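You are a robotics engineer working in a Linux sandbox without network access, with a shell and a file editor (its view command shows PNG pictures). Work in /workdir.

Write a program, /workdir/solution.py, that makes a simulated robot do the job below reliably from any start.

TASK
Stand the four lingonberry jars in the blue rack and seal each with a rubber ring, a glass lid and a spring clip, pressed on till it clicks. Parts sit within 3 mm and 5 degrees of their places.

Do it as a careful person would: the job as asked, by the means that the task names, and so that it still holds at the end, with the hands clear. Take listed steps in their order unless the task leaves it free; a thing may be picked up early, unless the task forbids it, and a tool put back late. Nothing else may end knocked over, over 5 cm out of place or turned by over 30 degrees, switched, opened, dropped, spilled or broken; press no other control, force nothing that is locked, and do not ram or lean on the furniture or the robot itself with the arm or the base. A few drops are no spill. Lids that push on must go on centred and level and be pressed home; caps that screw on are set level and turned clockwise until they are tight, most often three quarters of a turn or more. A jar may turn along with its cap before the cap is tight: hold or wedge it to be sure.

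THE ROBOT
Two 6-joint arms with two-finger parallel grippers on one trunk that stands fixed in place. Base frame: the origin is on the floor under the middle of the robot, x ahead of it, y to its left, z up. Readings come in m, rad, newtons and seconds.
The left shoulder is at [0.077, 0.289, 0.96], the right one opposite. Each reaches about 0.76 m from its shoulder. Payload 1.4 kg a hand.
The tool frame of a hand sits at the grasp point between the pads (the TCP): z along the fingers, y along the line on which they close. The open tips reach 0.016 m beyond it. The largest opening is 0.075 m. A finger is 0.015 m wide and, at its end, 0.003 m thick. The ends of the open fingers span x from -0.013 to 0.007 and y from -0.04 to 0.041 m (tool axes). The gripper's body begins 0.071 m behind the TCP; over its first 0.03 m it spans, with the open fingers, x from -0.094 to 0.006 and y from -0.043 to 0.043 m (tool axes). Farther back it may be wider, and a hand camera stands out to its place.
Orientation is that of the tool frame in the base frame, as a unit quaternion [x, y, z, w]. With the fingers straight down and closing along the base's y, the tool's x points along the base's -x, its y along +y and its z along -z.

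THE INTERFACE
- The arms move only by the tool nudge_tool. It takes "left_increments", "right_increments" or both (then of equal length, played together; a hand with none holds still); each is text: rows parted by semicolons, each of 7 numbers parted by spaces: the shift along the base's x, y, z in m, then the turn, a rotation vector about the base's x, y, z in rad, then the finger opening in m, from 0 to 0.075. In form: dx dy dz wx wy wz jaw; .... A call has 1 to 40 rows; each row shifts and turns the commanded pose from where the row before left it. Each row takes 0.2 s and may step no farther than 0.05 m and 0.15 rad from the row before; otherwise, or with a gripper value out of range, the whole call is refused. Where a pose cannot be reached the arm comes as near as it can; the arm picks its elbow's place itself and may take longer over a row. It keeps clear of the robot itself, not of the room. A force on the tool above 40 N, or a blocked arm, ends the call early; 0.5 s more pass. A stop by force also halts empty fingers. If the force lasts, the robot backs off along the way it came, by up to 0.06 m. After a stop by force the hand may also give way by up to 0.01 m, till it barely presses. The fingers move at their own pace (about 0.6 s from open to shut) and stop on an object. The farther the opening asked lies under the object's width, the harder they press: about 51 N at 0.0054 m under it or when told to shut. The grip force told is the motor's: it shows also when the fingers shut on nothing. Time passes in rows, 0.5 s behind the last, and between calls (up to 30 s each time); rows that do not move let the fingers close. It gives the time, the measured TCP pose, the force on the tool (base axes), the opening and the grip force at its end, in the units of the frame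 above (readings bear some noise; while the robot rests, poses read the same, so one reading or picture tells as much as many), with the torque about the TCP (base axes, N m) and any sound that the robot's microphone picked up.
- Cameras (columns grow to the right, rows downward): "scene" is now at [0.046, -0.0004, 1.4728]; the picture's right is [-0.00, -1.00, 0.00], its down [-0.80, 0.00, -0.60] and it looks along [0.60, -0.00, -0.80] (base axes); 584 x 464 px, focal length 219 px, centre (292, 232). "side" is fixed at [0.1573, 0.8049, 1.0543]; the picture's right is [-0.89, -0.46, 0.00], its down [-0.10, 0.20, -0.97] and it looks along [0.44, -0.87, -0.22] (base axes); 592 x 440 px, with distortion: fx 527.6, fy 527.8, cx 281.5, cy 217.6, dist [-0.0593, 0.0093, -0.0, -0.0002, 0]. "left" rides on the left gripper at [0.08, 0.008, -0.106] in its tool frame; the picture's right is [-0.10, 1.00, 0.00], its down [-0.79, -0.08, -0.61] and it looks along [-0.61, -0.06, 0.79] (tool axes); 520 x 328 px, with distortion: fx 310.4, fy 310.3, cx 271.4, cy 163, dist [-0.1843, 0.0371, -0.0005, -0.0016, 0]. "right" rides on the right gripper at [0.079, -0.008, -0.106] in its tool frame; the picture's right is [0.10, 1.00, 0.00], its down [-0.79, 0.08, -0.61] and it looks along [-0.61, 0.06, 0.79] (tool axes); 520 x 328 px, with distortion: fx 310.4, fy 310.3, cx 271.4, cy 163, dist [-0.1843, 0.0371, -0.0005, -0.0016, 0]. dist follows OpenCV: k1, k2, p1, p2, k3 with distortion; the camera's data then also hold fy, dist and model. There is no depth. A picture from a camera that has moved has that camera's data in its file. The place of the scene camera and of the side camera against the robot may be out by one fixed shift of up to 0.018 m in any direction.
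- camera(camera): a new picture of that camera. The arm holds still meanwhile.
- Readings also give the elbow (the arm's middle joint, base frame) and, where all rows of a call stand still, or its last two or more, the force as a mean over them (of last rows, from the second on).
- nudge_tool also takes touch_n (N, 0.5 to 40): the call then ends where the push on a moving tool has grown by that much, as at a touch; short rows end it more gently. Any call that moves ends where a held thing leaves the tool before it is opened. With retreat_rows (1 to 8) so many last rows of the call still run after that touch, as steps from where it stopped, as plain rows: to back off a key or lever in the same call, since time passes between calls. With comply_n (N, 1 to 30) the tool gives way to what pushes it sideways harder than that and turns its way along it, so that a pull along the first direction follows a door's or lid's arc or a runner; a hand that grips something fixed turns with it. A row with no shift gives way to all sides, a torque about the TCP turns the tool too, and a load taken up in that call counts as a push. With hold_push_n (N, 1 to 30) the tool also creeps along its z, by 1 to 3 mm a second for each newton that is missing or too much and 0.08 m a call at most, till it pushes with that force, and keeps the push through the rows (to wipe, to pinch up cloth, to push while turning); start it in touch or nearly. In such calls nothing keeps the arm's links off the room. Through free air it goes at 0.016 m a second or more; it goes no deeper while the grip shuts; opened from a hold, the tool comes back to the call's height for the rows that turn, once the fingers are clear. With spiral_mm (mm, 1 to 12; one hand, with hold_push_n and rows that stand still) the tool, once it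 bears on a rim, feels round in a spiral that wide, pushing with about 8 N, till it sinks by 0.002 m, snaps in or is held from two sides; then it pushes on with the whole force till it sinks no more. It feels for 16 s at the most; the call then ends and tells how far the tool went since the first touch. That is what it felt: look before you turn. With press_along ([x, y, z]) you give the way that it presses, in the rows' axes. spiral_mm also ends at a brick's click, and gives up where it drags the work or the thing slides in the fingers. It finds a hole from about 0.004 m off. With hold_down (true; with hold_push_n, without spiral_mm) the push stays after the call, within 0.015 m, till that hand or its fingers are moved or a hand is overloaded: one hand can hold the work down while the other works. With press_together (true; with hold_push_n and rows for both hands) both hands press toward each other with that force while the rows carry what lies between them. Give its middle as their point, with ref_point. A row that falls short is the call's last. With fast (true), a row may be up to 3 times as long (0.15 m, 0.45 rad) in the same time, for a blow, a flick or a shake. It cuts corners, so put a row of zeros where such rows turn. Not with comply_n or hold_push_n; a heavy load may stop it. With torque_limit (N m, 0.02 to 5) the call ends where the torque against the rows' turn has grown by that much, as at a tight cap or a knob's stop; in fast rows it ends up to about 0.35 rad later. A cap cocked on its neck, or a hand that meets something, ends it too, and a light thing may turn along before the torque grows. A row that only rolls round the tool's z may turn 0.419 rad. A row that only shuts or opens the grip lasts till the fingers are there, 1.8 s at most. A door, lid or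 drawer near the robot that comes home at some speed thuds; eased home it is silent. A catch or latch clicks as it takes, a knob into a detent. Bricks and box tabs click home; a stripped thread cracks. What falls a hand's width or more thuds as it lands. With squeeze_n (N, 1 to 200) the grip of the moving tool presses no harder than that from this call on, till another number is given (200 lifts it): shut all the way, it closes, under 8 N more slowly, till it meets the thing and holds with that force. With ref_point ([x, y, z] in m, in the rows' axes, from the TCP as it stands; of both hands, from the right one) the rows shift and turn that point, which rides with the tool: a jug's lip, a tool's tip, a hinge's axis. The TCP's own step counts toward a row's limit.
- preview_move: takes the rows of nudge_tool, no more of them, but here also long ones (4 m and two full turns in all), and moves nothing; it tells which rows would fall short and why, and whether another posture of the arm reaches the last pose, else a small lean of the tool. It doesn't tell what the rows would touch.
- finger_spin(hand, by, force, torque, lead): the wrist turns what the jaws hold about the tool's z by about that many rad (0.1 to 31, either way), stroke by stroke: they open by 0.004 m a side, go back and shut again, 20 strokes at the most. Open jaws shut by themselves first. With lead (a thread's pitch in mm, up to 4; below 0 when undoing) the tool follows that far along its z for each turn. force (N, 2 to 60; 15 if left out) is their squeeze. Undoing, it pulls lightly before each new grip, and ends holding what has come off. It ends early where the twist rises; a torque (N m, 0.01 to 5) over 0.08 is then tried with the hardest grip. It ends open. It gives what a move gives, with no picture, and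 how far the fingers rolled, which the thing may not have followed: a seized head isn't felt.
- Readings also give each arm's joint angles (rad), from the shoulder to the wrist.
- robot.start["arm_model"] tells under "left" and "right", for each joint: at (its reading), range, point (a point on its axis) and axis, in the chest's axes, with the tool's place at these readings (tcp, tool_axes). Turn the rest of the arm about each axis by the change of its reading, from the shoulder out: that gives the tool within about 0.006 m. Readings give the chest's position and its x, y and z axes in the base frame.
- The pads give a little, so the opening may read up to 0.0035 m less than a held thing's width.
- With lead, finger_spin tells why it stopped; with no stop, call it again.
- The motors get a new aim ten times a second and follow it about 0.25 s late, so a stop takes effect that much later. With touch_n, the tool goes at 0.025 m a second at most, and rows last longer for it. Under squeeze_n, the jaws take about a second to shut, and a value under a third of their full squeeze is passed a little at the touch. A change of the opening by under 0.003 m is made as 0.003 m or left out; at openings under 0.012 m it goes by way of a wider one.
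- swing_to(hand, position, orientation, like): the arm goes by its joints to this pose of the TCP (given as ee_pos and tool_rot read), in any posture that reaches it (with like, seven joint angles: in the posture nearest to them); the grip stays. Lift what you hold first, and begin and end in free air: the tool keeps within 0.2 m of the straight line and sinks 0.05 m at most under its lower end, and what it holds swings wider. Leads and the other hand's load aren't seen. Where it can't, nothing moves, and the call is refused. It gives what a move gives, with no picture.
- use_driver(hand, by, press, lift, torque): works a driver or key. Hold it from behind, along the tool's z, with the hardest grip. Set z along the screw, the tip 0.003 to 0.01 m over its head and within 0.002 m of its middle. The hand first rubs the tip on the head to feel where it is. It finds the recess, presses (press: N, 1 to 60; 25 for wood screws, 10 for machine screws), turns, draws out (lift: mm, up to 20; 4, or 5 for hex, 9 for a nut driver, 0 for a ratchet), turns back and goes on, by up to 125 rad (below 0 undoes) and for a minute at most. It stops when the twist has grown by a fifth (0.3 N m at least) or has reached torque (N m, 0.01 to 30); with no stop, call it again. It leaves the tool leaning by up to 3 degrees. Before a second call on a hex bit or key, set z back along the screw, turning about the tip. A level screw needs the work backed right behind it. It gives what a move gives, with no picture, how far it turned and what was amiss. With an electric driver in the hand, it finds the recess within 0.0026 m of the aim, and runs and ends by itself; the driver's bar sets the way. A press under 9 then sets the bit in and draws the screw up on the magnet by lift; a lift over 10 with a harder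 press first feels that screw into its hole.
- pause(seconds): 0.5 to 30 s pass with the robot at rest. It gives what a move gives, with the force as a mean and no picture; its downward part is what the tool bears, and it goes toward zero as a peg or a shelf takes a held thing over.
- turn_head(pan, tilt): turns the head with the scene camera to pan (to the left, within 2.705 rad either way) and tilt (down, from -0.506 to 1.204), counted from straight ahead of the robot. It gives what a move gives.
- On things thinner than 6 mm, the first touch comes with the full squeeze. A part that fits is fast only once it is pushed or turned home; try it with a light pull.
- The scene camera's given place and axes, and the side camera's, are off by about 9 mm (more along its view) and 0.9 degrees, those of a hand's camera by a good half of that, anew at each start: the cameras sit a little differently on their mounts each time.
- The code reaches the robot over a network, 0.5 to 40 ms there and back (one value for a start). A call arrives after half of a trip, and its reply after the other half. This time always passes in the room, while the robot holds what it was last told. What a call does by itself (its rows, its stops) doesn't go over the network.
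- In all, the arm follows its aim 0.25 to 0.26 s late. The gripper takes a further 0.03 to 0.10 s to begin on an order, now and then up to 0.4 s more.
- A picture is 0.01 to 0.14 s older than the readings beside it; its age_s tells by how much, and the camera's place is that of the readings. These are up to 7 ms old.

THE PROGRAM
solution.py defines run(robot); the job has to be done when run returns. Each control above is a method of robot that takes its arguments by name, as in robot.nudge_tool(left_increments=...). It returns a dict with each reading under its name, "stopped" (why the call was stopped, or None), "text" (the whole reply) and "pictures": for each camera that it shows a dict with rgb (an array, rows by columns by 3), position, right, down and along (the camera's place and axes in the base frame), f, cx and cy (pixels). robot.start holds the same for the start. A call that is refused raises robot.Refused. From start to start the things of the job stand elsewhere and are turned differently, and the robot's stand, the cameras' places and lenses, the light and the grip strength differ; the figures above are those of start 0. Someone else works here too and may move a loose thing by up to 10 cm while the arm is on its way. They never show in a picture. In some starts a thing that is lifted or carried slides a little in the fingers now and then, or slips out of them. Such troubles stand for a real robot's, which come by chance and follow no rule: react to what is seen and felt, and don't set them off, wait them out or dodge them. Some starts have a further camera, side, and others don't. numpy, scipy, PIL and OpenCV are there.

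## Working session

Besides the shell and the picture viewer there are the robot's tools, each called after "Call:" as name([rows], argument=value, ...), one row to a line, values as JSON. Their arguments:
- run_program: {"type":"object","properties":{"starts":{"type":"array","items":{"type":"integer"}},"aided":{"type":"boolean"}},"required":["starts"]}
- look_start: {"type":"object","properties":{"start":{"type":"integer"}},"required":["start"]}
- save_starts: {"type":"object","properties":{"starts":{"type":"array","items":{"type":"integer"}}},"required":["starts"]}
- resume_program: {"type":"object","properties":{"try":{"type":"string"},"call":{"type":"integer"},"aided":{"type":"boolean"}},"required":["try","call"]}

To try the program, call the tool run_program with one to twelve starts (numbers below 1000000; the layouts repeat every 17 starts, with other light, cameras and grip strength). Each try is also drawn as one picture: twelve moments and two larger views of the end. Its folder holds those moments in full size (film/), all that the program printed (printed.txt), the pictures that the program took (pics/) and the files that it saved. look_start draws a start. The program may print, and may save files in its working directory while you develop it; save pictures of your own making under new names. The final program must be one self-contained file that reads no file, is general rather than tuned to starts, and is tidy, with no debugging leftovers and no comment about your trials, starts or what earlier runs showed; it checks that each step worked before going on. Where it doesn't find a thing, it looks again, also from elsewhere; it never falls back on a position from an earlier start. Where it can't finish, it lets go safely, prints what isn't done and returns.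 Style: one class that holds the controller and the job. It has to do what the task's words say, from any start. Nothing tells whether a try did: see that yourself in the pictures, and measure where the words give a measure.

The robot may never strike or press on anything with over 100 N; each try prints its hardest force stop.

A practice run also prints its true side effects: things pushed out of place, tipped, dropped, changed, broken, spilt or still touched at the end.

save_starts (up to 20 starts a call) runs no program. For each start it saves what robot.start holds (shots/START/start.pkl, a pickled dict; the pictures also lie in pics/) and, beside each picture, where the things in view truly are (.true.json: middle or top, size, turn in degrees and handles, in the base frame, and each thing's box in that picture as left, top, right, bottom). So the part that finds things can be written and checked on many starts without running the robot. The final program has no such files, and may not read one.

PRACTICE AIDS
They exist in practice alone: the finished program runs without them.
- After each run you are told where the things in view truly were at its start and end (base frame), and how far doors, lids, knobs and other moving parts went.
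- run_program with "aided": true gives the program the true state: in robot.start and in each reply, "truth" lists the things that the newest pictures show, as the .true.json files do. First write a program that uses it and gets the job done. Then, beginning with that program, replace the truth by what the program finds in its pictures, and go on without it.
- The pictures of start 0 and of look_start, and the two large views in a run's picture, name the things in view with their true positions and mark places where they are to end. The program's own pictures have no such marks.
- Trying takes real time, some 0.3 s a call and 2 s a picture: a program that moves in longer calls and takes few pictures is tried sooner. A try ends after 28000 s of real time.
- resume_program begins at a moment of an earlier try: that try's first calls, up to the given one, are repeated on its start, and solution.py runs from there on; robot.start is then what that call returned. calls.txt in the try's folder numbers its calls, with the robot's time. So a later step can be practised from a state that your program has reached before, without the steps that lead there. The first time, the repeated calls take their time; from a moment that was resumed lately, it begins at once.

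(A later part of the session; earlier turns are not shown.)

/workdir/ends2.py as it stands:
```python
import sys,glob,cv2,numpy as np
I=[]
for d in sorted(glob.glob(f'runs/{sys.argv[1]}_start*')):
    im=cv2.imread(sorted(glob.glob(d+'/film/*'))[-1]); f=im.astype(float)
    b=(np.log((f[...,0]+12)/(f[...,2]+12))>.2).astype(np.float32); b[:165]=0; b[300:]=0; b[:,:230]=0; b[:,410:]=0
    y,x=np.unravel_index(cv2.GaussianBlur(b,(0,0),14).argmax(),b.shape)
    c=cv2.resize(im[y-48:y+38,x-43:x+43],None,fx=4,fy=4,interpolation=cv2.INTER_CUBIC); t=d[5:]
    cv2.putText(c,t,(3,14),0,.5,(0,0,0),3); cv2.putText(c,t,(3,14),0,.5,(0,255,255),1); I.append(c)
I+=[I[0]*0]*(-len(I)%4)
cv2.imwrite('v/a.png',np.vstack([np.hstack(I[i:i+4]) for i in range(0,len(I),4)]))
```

View /workdir/v/a.png

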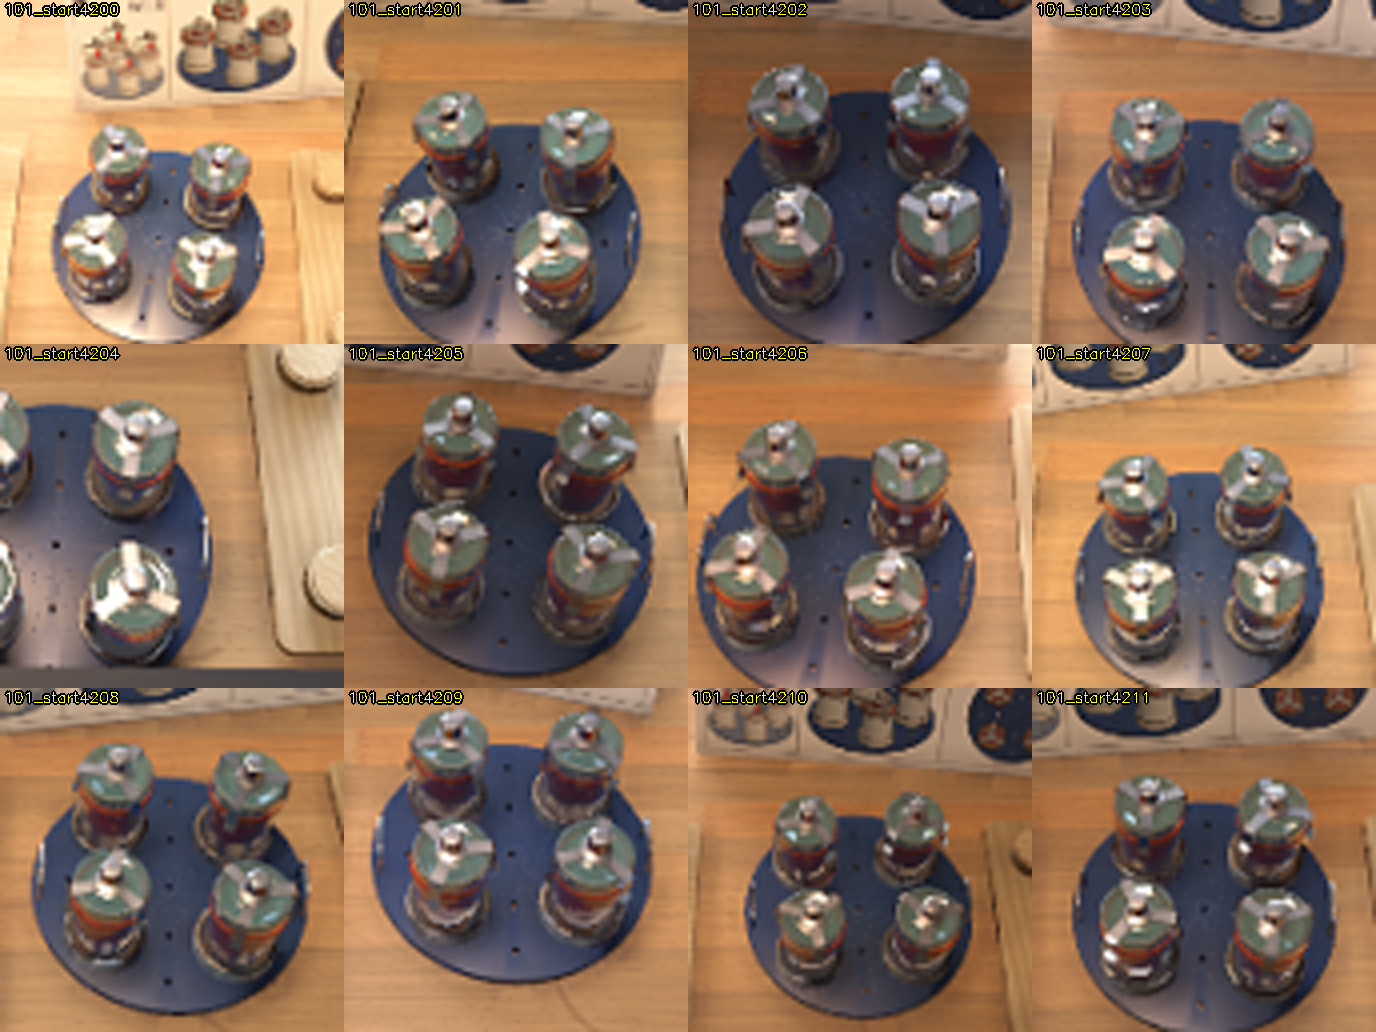

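Call:
run_program(starts=[4212,4213,4214,4215,4216,61027,152883,287460,394115,538902,746231,905578])

```text
start 4212: the program ran to its end; ended at 1120 s after 724 calls; force stops 0; side effects: none; picture: runs/102_start4212/film.png
truly, at the start (base frame, m): preserving rack middle [0.445, -0.052, 0.759], turned -87.0 degrees; lingonberry jar middle [0.51, 0.33, 0.786], turned -90.0 degrees; rubber ring middle [0.51, 0.13, 0.767], turned -90.0 degrees; glass lid middle [0.626, 0.264, 0.746], turned -54.0 degrees; lingonberry jar middle [0.601, -0.464, 0.776], turned 119.0 degrees; rubber ring middle [0.49, -0.256, 0.767], turned -87.0 degrees; glass lid middle [0.547, -0.34, 0.755], turned 77.0 degrees; lingonberry jar middle [0.303, 0.23, 0.786], turned -20.0 degrees; rubber ring middle [0.34, 0.13, 0.767], turned -90.0 degrees; glass lid middle [0.425, 0.33, 0.756], turned -90.0 degrees; lingonberry jar middle [0.289, -0.445, 0.786], turned 11.0 degrees; rubber ring middle [0.32, -0.267, 0.767], turned -87.0 degrees; glass lid middle [0.43, -0.367, 0.756], turned 12.0 degrees; spring clip middle [0.321, 0.373, 0.765], turned -13.0 degrees; spring clip middle [0.411, -0.258, 0.772], turned -62.0 degrees; spring clip middle [0.402, 0.223, 0.772], turned 26.0 degrees
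truly, at the end (base frame, m): preserving rack middle [0.445, -0.052, 0.759], turned -87.0 degrees; lingonberry jar middle [0.492, 0.001, 0.784], turned -130.0 degrees; rubber ring middle [0.492, 0.001, 0.813], turned -101.0 degrees; glass lid middle [0.492, 0.0, 0.821], turned -87.0 degrees; lingonberry jar middle [0.498, -0.099, 0.784], turned 161.0 degrees; rubber ring middle [0.498, -0.099, 0.813], turned -58.0 degrees; glass lid middle [0.499, -0.099, 0.821], turned 105.0 degrees; lingonberry jar middle [0.393, -0.004, 0.784], turned -49.0 degrees; rubber ring middle [0.393, -0.003, 0.813], turned -93.0 degrees; glass lid middle [0.393, -0.004, 0.821], turned -158.0 degrees; lingonberry jar middle [0.398, -0.104, 0.784], turned 105.0 degrees; rubber ring middle [0.398, -0.103, 0.813], turned -104.0 degrees; glass lid middle [0.398, -0.103, 0.821], turned 55.0 degrees; spring clip middle [0.399, -0.005, 0.826], turned -103.0 degrees; spring clip middle [0.503, -0.094, 0.826], turned -43.0 degrees; spring clip middle [0.492, 0.007, 0.826], turned 4.0 degrees
Well 1: jar sealed
Well 2: jar sealed
Well 3: jar sealed
Well 4: jar sealed

start 4213: the program ran to its end; ended at 1153 s after 719 calls; force stops 0; side effects: none; picture: runs/102_start4213/film.png
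truly, at the start (base frame, m): preserving rack middle [0.479, -0.063, 0.759], turned 179.0 degrees; lingonberry jar middle [0.558, 0.339, 0.786], turned -87.0 degrees; rubber ring middle [0.569, 0.139, 0.767], turned -87.0 degrees; glass lid middle [0.616, 0.251, 0.754], turned -20.0 degrees; lingonberry jar middle [0.576, -0.407, 0.786], turned -91.0 degrees; rubber ring middle [0.566, -0.264, 0.767], turned -88.0 degrees; glass lid middle [0.489, -0.373, 0.756], turned 95.0 degrees; lingonberry jar middle [0.378, 0.445, 0.768], turned 0.0 degrees; rubber ring middle [0.399, 0.13, 0.767], turned -87.0 degrees; glass lid middle [0.473, 0.335, 0.756], turned -87.0 degrees; lingonberry jar middle [0.369, -0.394, 0.786], turned -158.0 degrees; rubber ring middle [0.396, -0.269, 0.767], turned -88.0 degrees; glass lid middle [0.486, -0.467, 0.756], turned -88.0 degrees; spring clip middle [0.47, 0.237, 0.772], turned -162.0 degrees; spring clip middle [0.487, -0.264, 0.772], turned -63.0 degrees; spring clip middle [0.359, 0.256, 0.77], turned -142.0 degrees
truly, at the end (base frame, m): preserving rack middle [0.479, -0.063, 0.759], turned 179.0 degrees; lingonberry jar middle [0.53, -0.013, 0.784], turned -118.0 degrees; rubber ring middle [0.431, -0.012, 0.813], turned -127.0 degrees; glass lid middle [0.53, -0.014, 0.821], turned -44.0 degrees; lingonberry jar middle [0.529, -0.114, 0.784], turned -42.0 degrees; rubber ring middle [0.53, -0.114, 0.813], turned -60.0 degrees; glass lid middle [0.53, -0.114, 0.821], turned 113.0 degrees; lingonberry jar middle [0.431, -0.012, 0.784], turned -100.0 degrees; rubber ring middle [0.53, -0.012, 0.813], turned -122.0 degrees; glass lid middle [0.432, -0.012, 0.821], turned -178.0 degrees; lingonberry jar middle [0.429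, -0.112, 0.784], turned -114.0 degrees; rubber ring middle [0.429, -0.111, 0.813], turned -79.0 degrees; glass lid middle [0.43, -0.112, 0.821], turned -42.0 degrees; spring clip middle [0.529, -0.02, 0.826], turned 170.0 degrees; spring clip middle [0.433, -0.107, 0.826], turned -41.0 degrees; spring clip middle [0.432, -0.019, 0.826], turned -175.0 degrees
Well 1: jar sealed
Well 2: jar sealed
Well 3: jar sealed
Well 4: jar sealed

start 4214: the program ran to its end; ended at 1266 s after 798 calls; force stops 0; side effects: none; picture: runs/102_start4214/film.png
truly, at the start (base frame, m): preserving rack middle [0.504, 0.046, 0.759], turned -91.0 degrees; lingonberry jar middle [0.558, 0.455, 0.786], turned 3.0 degrees; rubber ring middle [0.538, 0.239, 0.767], turned -95.0 degrees; glass lid middle [0.651, 0.381, 0.746], turned -41.0 degrees; lingonberry jar middle [0.56, -0.35, 0.786], turned -90.0 degrees; rubber ring middle [0.56, -0.15, 0.767], turned -90.0 degrees; glass lid middle [0.671, -0.334, 0.746], turned 119.0 degrees; lingonberry jar middle [0.366, 0.483, 0.786], turned -34.0 degrees; rubber ring middle [0.369, 0.255, 0.767], turned -95.0 degrees; glass lid middle [0.471, 0.446, 0.756], turned -95.0 degrees; lingonberry jar middle [0.381, -0.379, 0.786], turned 114.0 degrees; rubber ring middle [0.39, -0.15, 0.767], turned -90.0 degrees; glass lid middle [0.496, -0.272, 0.756], turned -2.0 degrees; spring clip middle [0.46, 0.246, 0.772], turned -95.0 degrees; spring clip middle [0.481, -0.147, 0.772], turned -65.0 degrees; spring clip middle [0.36, 0.367, 0.772], turned 144.0 degrees
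truly, at the end (base frame, m): preserving rack middle [0.504, 0.046, 0.759], turned -91.0 degrees; lingonberry jar middle [0.554, 0.096, 0.784], turned -35.0 degrees; rubber ring middle [0.454, 0.096, 0.813], turned -117.0 degrees; glass lid middle [0.554, 0.097, 0.821], turned -70.0 degrees; lingonberry jar middle [0.552, -0.004, 0.784], turned -55.0 degrees; rubber ring middle [0.453, -0.002, 0.813], turned -59.0 degrees; glass lid middle [0.552, -0.003, 0.821], turned 152.0 degrees; lingonberry jar middle [0.455, 0.096, 0.784], turned -94.0 degrees; rubber ring middle [0.553, 0.096, 0.813], turned -107.0 degrees; glass lid middle [0.455, 0.096, 0.821], turned -142.0 degrees; lingonberry jar middle [0.453, -0.002, 0.784], turned 165.0 degrees; rubber ring middle [0.552, -0.004, 0.813], turned -96.0 degrees; glass lid middle [0.454, -0.002, 0.821], turned 33.0 degrees; spring clip middle [0.461, 0.093, 0.826], turned -116.0 degrees; spring clip middle [0.458, 0.002, 0.826], turned -47.0 degrees; spring clip middle [0.548, 0.094, 0.826], turned 109.0 degrees
Well 1: jar sealed
Well 2: jar sealed
Well 3: jar sealed
Well 4: jar sealed

start 4215: the program ran to its end; ended at 1146 s after 745 calls; force stops 0; side effects: none; picture: runs/102_start4215/film.png
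truly, at the start (base frame, m): preserving rack middle [0.428, -0.056, 0.759], turned -94.0 degrees; lingonberry jar middle [0.504, 0.357, 0.786], turned 86.0 degrees; rubber ring middle [0.51, 0.13, 0.767], turned -90.0 degrees; glass lid middle [0.586, 0.226, 0.746], turned 31.0 degrees; lingonberry jar middle [0.51, -0.45, 0.786], turned -90.0 degrees; rubber ring middle [0.51, -0.25, 0.767], turned -90.0 degrees; glass lid middle [0.558, -0.341, 0.756], turned 165.0 degrees; lingonberry jar middle [0.477, 0.224, 0.786], turned -122.0 degrees; rubber ring middle [0.34, 0.13, 0.767], turned -90.0 degrees; glass lid middle [0.299, 0.357, 0.755], turned -39.0 degrees; lingonberry jar middle [0.371, -0.561, 0.768], turned 170.0 degrees; rubber ring middle [0.34, -0.25, 0.767], turned -90.0 degrees; glass lid middle [0.62, -0.433, 0.746], turned -84.0 degrees; spring clip middle [0.434, 0.114, 0.772], turned -99.0 degrees; spring clip middle [0.431, -0.247, 0.772], turned -65.0 degrees; spring clip middle [0.341, 0.223, 0.772], turned -88.0 degrees
truly, at the end (base frame, m): preserving rack middle [0.428, -0.056, 0.759], turned -94.0 degrees; lingonberry jar middle [0.481, -0.009, 0.784], turned 42.0 degrees; rubber ring middle [0.382, -0.004, 0.813], turned -118.0 degrees; glass lid middle [0.48, -0.009, 0.821], turned -12.0 degrees; lingonberry jar middle [0.376, -0.103, 0.784], turned -40.0 degrees; rubber ring middle [0.476, -0.109, 0.813], turned -66.0 degrees; glass lid middle [0.377, -0.103, 0.821], turned -155.0 degrees; lingonberry jar middle [0.381, -0.004, 0.784], turned -157.0 degrees; rubber ring middle [0.481, -0.009, 0.813], turned -101.0 degrees; glass lid middle [0.382, -0.005, 0.821], turned -25.0 degrees; lingonberry jar middle [0.476, -0.109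, 0.784], turned -144.0 degrees; rubber ring middle [0.377, -0.103, 0.813], turned -58.0 degrees; glass lid middle [0.476, -0.109, 0.821], turned -61.0 degrees; spring clip middle [0.487, -0.011, 0.826], turned -108.0 degrees; spring clip middle [0.481, -0.105, 0.826], turned -49.0 degrees; spring clip middle [0.387, -0.007, 0.826], turned -116.0 degrees
Well 1: jar sealed
Well 2: jar sealed
Well 3: jar sealed
Well 4: jar sealed

start 4216: the program ran to its end; ended at 1234 s after 775 calls; force stops 0; side effects: none; picture: runs/102_start4216/film.png
truly, at the start (base frame, m): preserving rack middle [0.513, -0.068, 0.759], turned -87.0 degrees; lingonberry jar middle [0.678, 0.33, 0.768], turned 80.0 degrees; rubber ring middle [0.56, 0.13, 0.767], turned -90.0 degrees; glass lid middle [0.64, 0.208, 0.746], turned -118.0 degrees; lingonberry jar middle [0.636, -0.449, 0.776], turned 135.0 degrees; rubber ring middle [0.551, -0.249, 0.767], turned -87.0 degrees; glass lid middle [0.578, -0.322, 0.756], turned 74.0 degrees; lingonberry jar middle [0.392, 0.347, 0.786], turned -90.0 degrees; rubber ring middle [0.39, 0.13, 0.767], turned -90.0 degrees; glass lid middle [0.475, 0.33, 0.756], turned -90.0 degrees; lingonberry jar middle [0.393, -0.459, 0.786], turned -87.0 degrees; rubber ring middle [0.381, -0.259, 0.767], turned -87.0 degrees; glass lid middle [0.478, -0.454, 0.756], turned -87.0 degrees; spring clip middle [0.468, 0.217, 0.772], turned 122.0 degrees; spring clip middle [0.472, -0.251, 0.772], turned -62.0 degrees; spring clip middle [0.359, 0.205, 0.77], turned -115.0 degrees
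truly, at the end (base frame, m): preserving rack middle [0.513, -0.068, 0.759], turned -87.0 degrees; lingonberry jar middle [0.56, -0.017, 0.784], turned 28.0 degrees; rubber ring middle [0.459, -0.02, 0.813], turned -107.0 degrees; glass lid middle [0.561, -0.017, 0.821], turned -113.0 degrees; lingonberry jar middle [0.565, -0.115, 0.784], turned 169.0 degrees; rubber ring middle [0.565, -0.115, 0.813], turned -102.0 degrees; glass lid middle [0.566, -0.115, 0.821], turned 126.0 degrees; lingonberry jar middle [0.459, -0.021, 0.784], turned -129.0 degrees; rubber ring middle [0.561, -0.017, 0.813], turned -107.0 degrees; glass lid middle [0.46, -0.02, 0.821], turned -119.0 degrees; lingonberry jar middle [0.465, -0.122, 0.784], turned -35.0 degrees; rubber ring middle [0.465, -0.123, 0.813], turned -44.0 degrees; glass lid middle [0.466, -0.122, 0.821], turned -41.0 degrees; spring clip middle [0.453, -0.021, 0.826], turned 94.0 degrees; spring clip middle [0.57, -0.111, 0.826], turned -47.0 degrees; spring clip middle [0.564, -0.022, 0.826], turned -145.0 degrees
the jar is not where it was
the jar can't be brought to its place as it lies in the hand
Well 1: jar sealed
Well 2: jar sealed
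Well 3: jar sealed
Well 4: jar sealed

start 61027: the program ran to its end; ended at 1350 s after 855 calls; force stops 0; side effects: none; picture: runs/102_start61027/film.png
truly, at the start (base frame, m): preserving rack middle [0.479, -0.063, 0.759], turned 179.0 degrees; lingonberry jar middle [0.558, 0.339, 0.786], turned -87.0 degrees; rubber ring middle [0.569, 0.139, 0.767], turned -87.0 degrees; glass lid middle [0.616, 0.251, 0.754], turned -20.0 degrees; lingonberry jar middle [0.576, -0.407, 0.786], turned -91.0 degrees; rubber ring middle [0.566, -0.264, 0.767], turned -88.0 degrees; glass lid middle [0.489, -0.373, 0.756], turned 95.0 degrees; lingonberry jar middle [0.378, 0.445, 0.768], turned 0.0 degrees; rubber ring middle [0.399, 0.13, 0.767], turned -87.0 degrees; glass lid middle [0.473, 0.335, 0.756], turned -87.0 degrees; lingonberry jar middle [0.369, -0.394, 0.786], turned -158.0 degrees; rubber ring middle [0.396, -0.269, 0.767], turned -88.0 degrees; glass lid middle [0.486, -0.467, 0.756], turned -88.0 degrees; spring clip middle [0.47, 0.237, 0.772], turned -162.0 degrees; spring clip middle [0.487, -0.264, 0.772], turned -63.0 degrees; spring clip middle [0.359, 0.256, 0.77], turned -142.0 degrees
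truly, at the end (base frame, m): preserving rack middle [0.479, -0.063, 0.759], turned 179.0 degrees; lingonberry jar middle [0.53, -0.015, 0.784], turned -124.0 degrees; rubber ring middle [0.431, -0.013, 0.813], turned -120.0 degrees; glass lid middle [0.531, -0.016, 0.821], turned -48.0 degrees; lingonberry jar middle [0.528, -0.114, 0.784], turned -42.0 degrees; rubber ring middle [0.528, -0.114, 0.813], turned -107.0 degrees; glass lid middle [0.429, -0.112, 0.821], turned 146.0 degrees; lingonberry jar middle [0.431, -0.013, 0.784], turned -101.0 degrees; rubber ring middle [0.531, -0.015, 0.813], turned -124.0 degrees; glass lid middle [0.431, -0.014, 0.821], turned -175.0 degrees; lingonberry jar middle [0.428, -0.112, 0.784], turned -113.0 degrees; rubber ring middle [0.428, -0.112, 0.813], turned -63.0 degrees; glass lid middle [0.529, -0.114, 0.821], turned -45.0 degrees; spring clip middle [0.425, -0.118, 0.826], turned 157.0 degrees; spring clip middle [0.532, -0.109, 0.826], turned -46.0 degrees; spring clip middle [0.431, -0.02, 0.826], turned -176.0 degrees
the ring doesn't come off its seat
Well 1: jar sealed
Well 2: jar sealed
Well 3: jar sealed
Well 4: jar sealed

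start 152883: the program ran to its end; ended at 1563 s after 960 calls; force stops 0; side effects: preserve jar2 broken; picture: runs/102_start152883/film.png
truly, at the start (base frame, m): preserving rack middle [0.43, 0.096, 0.759], turned -98.0 degrees; lingonberry jar middle [0.557, 0.508, 0.786], turned -81.0 degrees; rubber ring middle [0.553, 0.289, 0.767], turned -93.0 degrees; glass lid middle [0.539, 0.41, 0.756], turned 178.0 degrees; lingonberry jar middle [0.573, -0.301, 0.786], turned -111.0 degrees; rubber ring middle [0.56, -0.1, 0.767], turned -90.0 degrees; glass lid middle [0.619, -0.207, 0.753], turned 161.0 degrees; lingonberry jar middle [0.358, 0.506, 0.786], turned 0.0 degrees; rubber ring middle [0.383, 0.298, 0.767], turned -93.0 degrees; glass lid middle [0.479, 0.493, 0.756], turned -93.0 degrees; lingonberry jar middle [0.384, -0.411, 0.768], turned -173.0 degrees; rubber ring middle [0.39, -0.1, 0.767], turned -90.0 degrees; glass lid middle [0.475, -0.3, 0.756], turned -90.0 degrees; spring clip middle [0.474, 0.293, 0.772], turned -93.0 degrees; spring clip middle [0.439, -0.212, 0.772], turned 176.0 degrees; spring clip middle [0.354, 0.42, 0.77], turned -73.0 degrees
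truly, at the end (base frame, m): preserving rack middle [0.43, 0.096, 0.759], turned -98.0 degrees; lingonberry jar middle [0.487, 0.139, 0.784], turned -113.0 degrees; rubber ring middle [0.473, 0.04, 0.813], turned -122.0 degrees; glass lid middle [0.474, 0.041, 0.821], turned 146.0 degrees; lingonberry jar middle [0.473, 0.04, 0.784], turned -76.0 degrees; rubber ring middle [0.56, -0.1, 0.767], turned -90.0 degrees; glass lid middle [0.619, -0.207, 0.753], turned 161.0 degrees; lingonberry jar middle [-10.968, -9.195, -59.967], turned -2.0 degrees; rubber ring middle [0.487, 0.14, 0.813], turned -122.0 degrees; glass lid middle [0.487, 0.14, 0.821], turned -140.0 degrees; lingonberry jar middle [0.374, 0.052, 0.784], turned 38.0 degrees; rubber ring middle [0.375, 0.053, 0.813], turned -78.0 degrees; glass lid middle [0.375, 0.053, 0.821], turned -13.0 degrees; spring clip middle [0.479, 0.036, 0.826], turned -127.0 degrees; spring clip middle [0.378, 0.047, 0.826], turned -149.0 degrees; spring clip middle [0.493, 0.136, 0.826], turned -117.0 degrees
the jar is not in the hand
the jar is not where it was
the jar is not where it was
the jar is not where it was
Well 1: jar sealed
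Well 2: not done, it lacks jar, ring, lid, clip
Well 3: jar sealed
Well 4: jar sealed

start 287460: the program ran to its end; ended at 1244 s after 794 calls; force stops 0; side effects: none; picture: runs/102_start287460/film.png
truly, at the start (base frame, m): preserving rack middle [0.443, 0.04, 0.759], turned 80.0 degrees; lingonberry jar middle [0.671, 0.453, 0.768], turned -88.0 degrees; rubber ring middle [0.56, 0.23, 0.767], turned -90.0 degrees; glass lid middle [0.582, 0.334, 0.756], turned -78.0 degrees; lingonberry jar middle [0.655, -0.254, 0.776], turned 142.0 degrees; rubber ring middle [0.56, -0.15, 0.767], turned -90.0 degrees; glass lid middle [0.552, -0.207, 0.756], turned 55.0 degrees; lingonberry jar middle [0.39, 0.43, 0.786], turned -90.0 degrees; rubber ring middle [0.39, 0.23, 0.767], turned -90.0 degrees; glass lid middle [0.48, 0.477, 0.756], turned 147.0 degrees; lingonberry jar middle [0.348, -0.379, 0.786], turned -6.0 degrees; rubber ring middle [0.39, -0.15, 0.767], turned -90.0 degrees; glass lid middle [0.475, -0.35, 0.756], turned -90.0 degrees; spring clip middle [0.482, 0.23, 0.772], turned -90.0 degrees; spring clip middle [0.577, -0.358, 0.772], turned -63.0 degrees; spring clip middle [0.456, 0.34, 0.772], turned 169.0 degrees
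truly, at the end (base frame, m): preserving rack middle [0.443, 0.04, 0.759], turned 80.0 degrees; lingonberry jar middle [0.501, 0.08, 0.784], turned -106.0 degrees; rubber ring middle [0.502, 0.08, 0.813], turned -123.0 degrees; glass lid middle [0.501, 0.079, 0.821], turned -108.0 degrees; lingonberry jar middle [0.404, 0.098, 0.784], turned -174.0 degrees; rubber ring middle [0.483, -0.019, 0.813], turned -125.0 degrees; glass lid middle [0.484, -0.019, 0.821], turned 17.0 degrees; lingonberry jar middle [0.386, -0.001, 0.784], turned -152.0 degrees; rubber ring middle [0.403, 0.098, 0.813], turned -107.0 degrees; glass lid middle [0.403, 0.097, 0.821], turned 65.0 degrees; lingonberry jar middle [0.484, -0.018, 0.784], turned 39.0 degrees; rubber ring middle [0.387, 0.0, 0.813], turned -64.0 degrees; glass lid middle [0.386, 0.0, 0.821], turned -41.0 degrees; spring clip middle [0.41, 0.095, 0.826], turned -110.0 degrees; spring clip middle [0.487, -0.012, 0.826], turned -27.0 degrees; spring clip middle [0.497, 0.075, 0.826], turned 138.0 degrees
Well 1: jar sealed
Well 2: jar sealed
Well 3: jar sealed
Well 4: jar sealed

start 394115: the program ran to its end; ended at 1167 s after 746 calls; force stops 0; side effects: none; picture: runs/102_start394115/film.png
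truly, at the start (base frame, m): preserving rack middle [0.392, -0.046, 0.759], turned -90.0 degrees; lingonberry jar middle [0.577, 0.333, 0.768], turned -89.0 degrees; rubber ring middle [0.46, 0.13, 0.767], turned -90.0 degrees; glass lid middle [0.517, 0.169, 0.754], turned -93.0 degrees; lingonberry jar middle [0.378, -0.377, 0.786], turned -88.0 degrees; rubber ring middle [0.463, -0.257, 0.767], turned -89.0 degrees; glass lid middle [0.495, -0.374, 0.756], turned 70.0 degrees; lingonberry jar middle [0.29, 0.368, 0.786], turned 150.0 degrees; rubber ring middle [0.29, 0.13, 0.767], turned -90.0 degrees; glass lid middle [0.263, 0.251, 0.756], turned 130.0 degrees; lingonberry jar middle [0.269, -0.493, 0.786], turned 31.0 degrees; rubber ring middle [0.293, -0.26, 0.767], turned -89.0 degrees; glass lid middle [0.53, -0.458, 0.753], turned 17.0 degrees; spring clip middle [0.382, 0.13, 0.772], turned -90.0 degrees; spring clip middle [0.437, -0.463, 0.772], turned -151.0 degrees; spring clip middle [0.372, 0.237, 0.772], turned -136.0 degrees
truly, at the end (base frame, m): preserving rack middle [0.392, -0.046, 0.759], turned -90.0 degrees; lingonberry jar middle [0.442, 0.006, 0.784], turned -159.0 degrees; rubber ring middle [0.442, 0.005, 0.813], turned -122.0 degrees; glass lid middle [0.443, -0.097, 0.821], turned -139.0 degrees; lingonberry jar middle [0.443, -0.096, 0.784], turned -47.0 degrees; rubber ring middle [0.344, -0.097, 0.813], turned -67.0 degrees; glass lid middle [0.344, -0.096, 0.821], turned 86.0 degrees; lingonberry jar middle [0.342, 0.005, 0.784], turned 86.0 degrees; rubber ring middle [0.442, -0.096, 0.813], turned -155.0 degrees; glass lid middle [0.343, 0.004, 0.821], turned 155.0 degrees; lingonberry jar middle [0.343, -0.097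, 0.784], turned 141.0 degrees; rubber ring middle [0.342, 0.005, 0.813], turned -59.0 degrees; glass lid middle [0.443, 0.005, 0.821], turned 61.0 degrees; spring clip middle [0.449, 0.004, 0.826], turned -99.0 degrees; spring clip middle [0.35, -0.097, 0.826], turned -93.0 degrees; spring clip middle [0.343, -0.002, 0.826], turned -173.0 degrees
Well 1: jar sealed
Well 2: jar sealed
Well 3: jar sealed
Well 4: jar sealed

start 538902: the program ran to its end; ended at 1021 s after 647 calls; force stops 0; side effects: none; picture: runs/102_start538902/film.png
truly, at the start (base frame, m): preserving rack middle [0.43, 0.096, 0.759], turned -98.0 degrees; lingonberry jar middle [0.557, 0.508, 0.786], turned -81.0 degrees; rubber ring middle [0.553, 0.289, 0.767], turned -93.0 degrees; glass lid middle [0.539, 0.41, 0.756], turned 178.0 degrees; lingonberry jar middle [0.573, -0.301, 0.786], turned -111.0 degrees; rubber ring middle [0.56, -0.1, 0.767], turned -90.0 degrees; glass lid middle [0.619, -0.207, 0.753], turned 161.0 degrees; lingonberry jar middle [0.358, 0.506, 0.786], turned 0.0 degrees; rubber ring middle [0.383, 0.298, 0.767], turned -93.0 degrees; glass lid middle [0.479, 0.493, 0.756], turned -93.0 degrees; lingonberry jar middle [0.384, -0.411, 0.768], turned -173.0 degrees; rubber ring middle [0.39, -0.1, 0.767], turned -90.0 degrees; glass lid middle [0.475, -0.3, 0.756], turned -90.0 degrees; spring clip middle [0.474, 0.293, 0.772], turned -93.0 degrees; spring clip middle [0.439, -0.212, 0.772], turned 176.0 degrees; spring clip middle [0.354, 0.42, 0.77], turned -73.0 degrees
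truly, at the end (base frame, m): preserving rack middle [0.43, 0.096, 0.759], turned -98.0 degrees; lingonberry jar middle [0.388, 0.152, 0.784], turned -117.0 degrees; rubber ring middle [0.474, 0.04, 0.813], turned -126.0 degrees; glass lid middle [0.473, 0.039, 0.821], turned 147.0 degrees; lingonberry jar middle [0.474, 0.04, 0.784], turned -71.0 degrees; rubber ring middle [0.373, 0.053, 0.813], turned -89.0 degrees; glass lid middle [0.388, 0.153, 0.821], turned -168.0 degrees; lingonberry jar middle [0.487, 0.139, 0.784], turned -60.0 degrees; rubber ring middle [0.487, 0.14, 0.813], turned -120.0 degrees; glass lid middle [0.488, 0.139, 0.821], turned -141.0 degrees; lingonberry jar middle [0.373, 0.054, 0.784], turned 39.0 degrees; rubber ring middle [0.387, 0.153, 0.813], turned -74.0 degrees; glass lid middle [0.373, 0.054, 0.821], turned -11.0 degrees; spring clip middle [0.493, 0.136, 0.826], turned -114.0 degrees; spring clip middle [0.476, 0.033, 0.826], turned -158.0 degrees; spring clip middle [0.394, 0.149, 0.826], turned -121.0 degrees
Well 1: jar sealed
Well 2: jar sealed
Well 3: jar sealed
Well 4: jar sealed

start 746231: the program ran to its end; ended at 1225 s after 786 calls; force stops 0; side effects: none; picture: runs/102_start746231/film.png
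truly, at the start (base frame, m): preserving rack middle [0.428, -0.056, 0.759], turned -94.0 degrees; lingonberry jar middle [0.504, 0.357, 0.786], turned 86.0 degrees; rubber ring middle [0.51, 0.13, 0.767], turned -90.0 degrees; glass lid middle [0.586, 0.226, 0.746], turned 31.0 degrees; lingonberry jar middle [0.51, -0.45, 0.786], turned -90.0 degrees; rubber ring middle [0.51, -0.25, 0.767], turned -90.0 degrees; glass lid middle [0.558, -0.341, 0.756], turned 165.0 degrees; lingonberry jar middle [0.477, 0.224, 0.786], turned -122.0 degrees; rubber ring middle [0.34, 0.13, 0.767], turned -90.0 degrees; glass lid middle [0.299, 0.357, 0.755], turned -39.0 degrees; lingonberry jar middle [0.371, -0.561, 0.768], turned 170.0 degrees; rubber ring middle [0.34, -0.25, 0.767], turned -90.0 degrees; glass lid middle [0.62, -0.433, 0.746], turned -84.0 degrees; spring clip middle [0.434, 0.114, 0.772], turned -99.0 degrees; spring clip middle [0.431, -0.247, 0.772], turned -65.0 degrees; spring clip middle [0.341, 0.223, 0.772], turned -88.0 degrees
truly, at the end (base frame, m): preserving rack middle [0.428, -0.056, 0.759], turned -94.0 degrees; lingonberry jar middle [0.382, -0.004, 0.784], turned 82.0 degrees; rubber ring middle [0.382, -0.005, 0.813], turned -111.0 degrees; glass lid middle [0.477, -0.109, 0.821], turned 10.0 degrees; lingonberry jar middle [0.476, -0.11, 0.784], turned -46.0 degrees; rubber ring middle [0.376, -0.103, 0.813], turned -72.0 degrees; glass lid middle [0.376, -0.103, 0.821], turned -82.0 degrees; lingonberry jar middle [0.482, -0.01, 0.784], turned -148.0 degrees; rubber ring middle [0.482, -0.009, 0.813], turned -103.0 degrees; glass lid middle [0.382, -0.004, 0.821], turned -21.0 degrees; lingonberry jar middle [0.376, -0.104,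 0.784], turned -135.0 degrees; rubber ring middle [0.476, -0.11, 0.813], turned -84.0 degrees; glass lid middle [0.481, -0.01, 0.821], turned -52.0 degrees; spring clip middle [0.488, -0.012, 0.826], turned -109.0 degrees; spring clip middle [0.481, -0.105, 0.826], turned -49.0 degrees; spring clip middle [0.388, -0.007, 0.826], turned -116.0 degrees
the jar is not in the hand
the lid is not in the hand
the lid is not in the hand
Well 1: jar sealed
Well 2: jar sealed
Well 3: jar sealed
Well 4: jar sealed

start 905578: the program ran to its end; ended at 1206 s after 771 calls; force stops 0; side effects: none; picture: runs/102_start905578/film.png
truly, at the start (base frame, m): preserving rack middle [0.268, -0.004, 0.759], turned -93.0 degrees; lingonberry jar middle [0.49, 0.381, 0.781], turned 136.0 degrees; rubber ring middle [0.421, 0.188, 0.767], turned -90.0 degrees; glass lid middle [0.448, 0.28, 0.756], turned -141.0 degrees; lingonberry jar middle [0.526, -0.393, 0.768], turned -97.0 degrees; rubber ring middle [0.41, -0.2, 0.767], turned -90.0 degrees; glass lid middle [0.365, -0.308, 0.756], turned 81.0 degrees; lingonberry jar middle [0.285, 0.372, 0.786], turned -179.0 degrees; rubber ring middle [0.251, 0.186, 0.767], turned -90.0 degrees; glass lid middle [0.367, 0.393, 0.756], turned -101.0 degrees; lingonberry jar middle [0.279, -0.441, 0.786], turned 178.0 degrees; rubber ring middle [0.24, -0.2, 0.767], turned -90.0 degrees; glass lid middle [0.371, -0.417, 0.756], turned 93.0 degrees; spring clip middle [0.343, 0.187, 0.772], turned -90.0 degrees; spring clip middle [0.331, -0.197, 0.772], turned -65.0 degrees; spring clip middle [0.252, 0.269, 0.772], turned 68.0 degrees
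truly, at the end (base frame, m): preserving rack middle [0.268, -0.004, 0.759], turned -93.0 degrees; lingonberry jar middle [0.321, 0.043, 0.784], turned 95.0 degrees; rubber ring middle [0.22, 0.048, 0.813], turned -164.0 degrees; glass lid middle [0.321, 0.043, 0.821], turned 177.0 degrees; lingonberry jar middle [0.315, -0.055, 0.784], turned -72.0 degrees; rubber ring middle [0.215, -0.051, 0.813], turned -33.0 degrees; glass lid middle [0.22, 0.048, 0.821], turned 87.0 degrees; lingonberry jar middle [0.22, 0.049, 0.784], turned 133.0 degrees; rubber ring middle [0.322, 0.044, 0.813], turned -74.0 degrees; glass lid middle [0.315, -0.056, 0.821], turned -154.0 degrees; lingonberry jar middle [0.215, -0.05, 0.784], turned -136.0 degrees; rubber ring middle [0.315, -0.055, 0.813], turned -106.0 degrees; glass lid middle [0.215, -0.051, 0.821], turned -175.0 degrees; spring clip middle [0.321, -0.059, 0.826], turned -122.0 degrees; spring clip middle [0.325, 0.049, 0.826], turned -37.0 degrees; spring clip middle [0.214, 0.047, 0.826], turned 107.0 degrees
the clip is not where it was
Well 1: jar sealed
Well 2: jar sealed
Well 3: jar sealed
Well 4: jar sealed
```

```bash
cd /workdir && md5sum solution.py old/final_v6.py && python3 ends2.py 102 && ls -d */102* 2>/dev/null | head -20; cat pv.py | head -40
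```

```text
539e3c358cd374c001d734899dcfb6a7  solution.py
539e3c358cd374c001d734899dcfb6a7  old/final_v6.py
runs/102_start152883
runs/102_start287460
runs/102_start394115
runs/102_start4212
runs/102_start4213
runs/102_start4214
runs/102_start4215
runs/102_start4216
runs/102_start538902
runs/102_start61027
runs/102_start746231
runs/102_start905578
import sys,glob,cv2,numpy as np,os
run,cols,sc,rng=sys.argv[1],int(sys.argv[2]),float(sys.argv[3]),sys.argv[4]
a,b=map(int,rng.split('-'))
N=lambda f:int(os.path.basename(f).split('_')[0])
F=[f for f in sorted(glob.glob(f'runs/{run}/pics/*.png'),key=N) if a<=N(f)<=b and ('left' in f or 'right' in f)]
I=[]
for f in F:
    im=cv2.resize(cv2.imread(f),None,fx=sc,fy=sc,interpolation=cv2.INTER_AREA); t=os.path.basename(f)[:6]
    cv2.putText(im,t,(3,12),0,.42,(0,0,0),3); cv2.putText(im,t,(3,12),0,.42,(0,255,255),1); I.append(im)
I+=[I[0]*0]*(-len(I)%cols)
cv2.imwrite('v/a.png',np.vstack([np.hstack(I[i:i+cols]) for i in range(0,len(I),cols)]))
```

View /workdir/v/a.png

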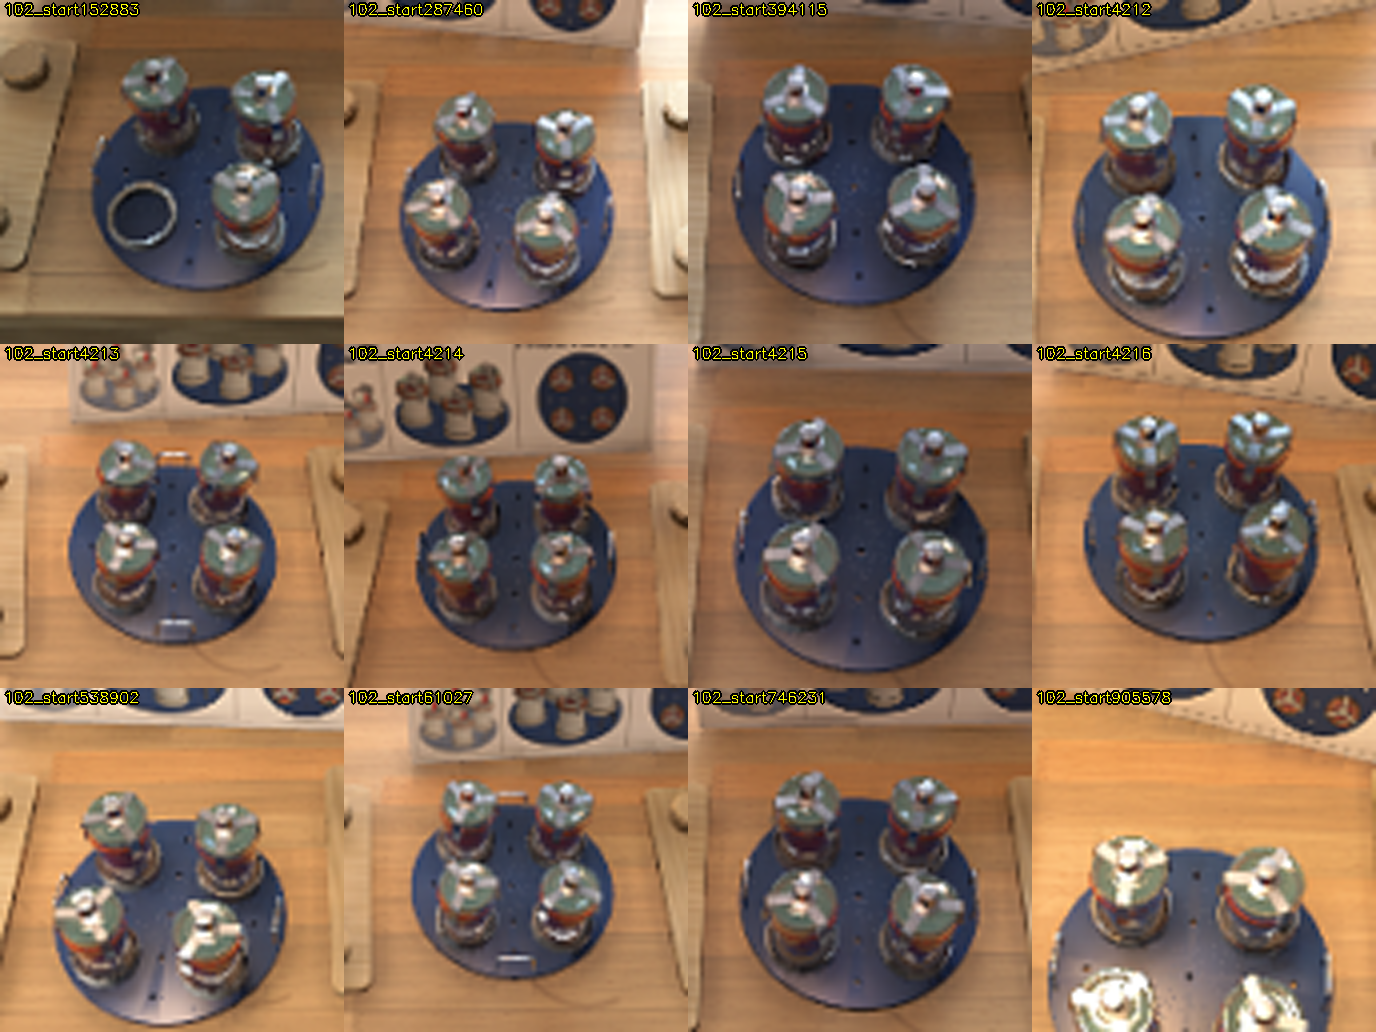

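```bash
cd /workdir && cat runs/102_start152883/printed.txt; ls runs/102_start152883; ls runs/102_start152883/pics/*.png | wc -l; wc -l runs/102_start152883/calls.txt
```

```text
the jar is not in the hand
the jar is not where it was
the jar is not where it was
the jar is not where it was
Well 1: jar sealed
Well 2: not done, it lacks jar, ring, lid, clip
Well 3: jar sealed
Well 4: jar sealed
calls.txt
film
film.png
pics
printed.txt
solution.py
182
960 runs/102_start152883/calls.txt
```

```bash
cd /workdir && ls runs/102_start152883/pics/*.png | xargs -n1 basename | head -60 | tr '\n' ' '; echo; cut -c1-200 runs/102_start152883/calls.txt | head -130 | awk '{print substr($0,1,150)}' | head -5; cat ends2.py
```

```text
000_left.png 000_right.png 000_scene.png 000_side.png 007_scene.png 013_left.png 017_left.png 022_left.png 027_left.png 034_right.png 039_right.png 044_right.png 048_right.png 055_left.png 062_right.png 069_left.png 077_right.png 082_right.png 087_right.png 094_left.png 099_left.png 1002_right.png 1006_right.png 1010_right.png 1017_left.png 1021_left.png 104_left.png 109_left.png 116_left.png 121_left.png 127_left.png 138_left.png 143_left.png 145_left.png 151_left.png 160_left.png 164_left.png 169_left.png 175_right.png 180_right.png 185_right.png 192_right.png 197_right.png 203_right.png 214_right.png 219_right.png 224_right.png 231_right.png 233_right.png 247_right.png 252_right.png 257_right.png 261_right.png 268_right.png 274_right.png 283_right.png 289_left.png 294_left.png 298_left.png 304_right.png 
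1 0.8 s swing_to
2 3.0 s nudge_tool
3 3.7 s swing_to
4 5.6 s nudge_tool
5 6.8 s turn_head
import sys,glob,cv2,numpy as np
I=[]
for d in sorted(glob.glob(f'runs/{sys.argv[1]}_start*')):
    im=cv2.imread(sorted(glob.glob(d+'/film/*'))[-1]); f=im.astype(float)
    b=(np.log((f[...,0]+12)/(f[...,2]+12))>.2).astype(np.float32); b[:165]=0; b[300:]=0; b[:,:230]=0; b[:,410:]=0
    y,x=np.unravel_index(cv2.GaussianBlur(b,(0,0),14).argmax(),b.shape)
    c=cv2.resize(im[y-48:y+38,x-43:x+43],None,fx=4,fy=4,interpolation=cv2.INTER_CUBIC); t=d[5:]
    cv2.putText(c,t,(3,14),0,.5,(0,0,0),3); cv2.putText(c,t,(3,14),0,.5,(0,255,255),1); I.append(c)
I+=[I[0]*0]*(-len(I)%4)
cv2.imwrite('v/a.png',np.vstack([np.hstack(I[i:i+4]) for i in range(0,len(I),4)]))xargs: basename: terminated by signal 13
```

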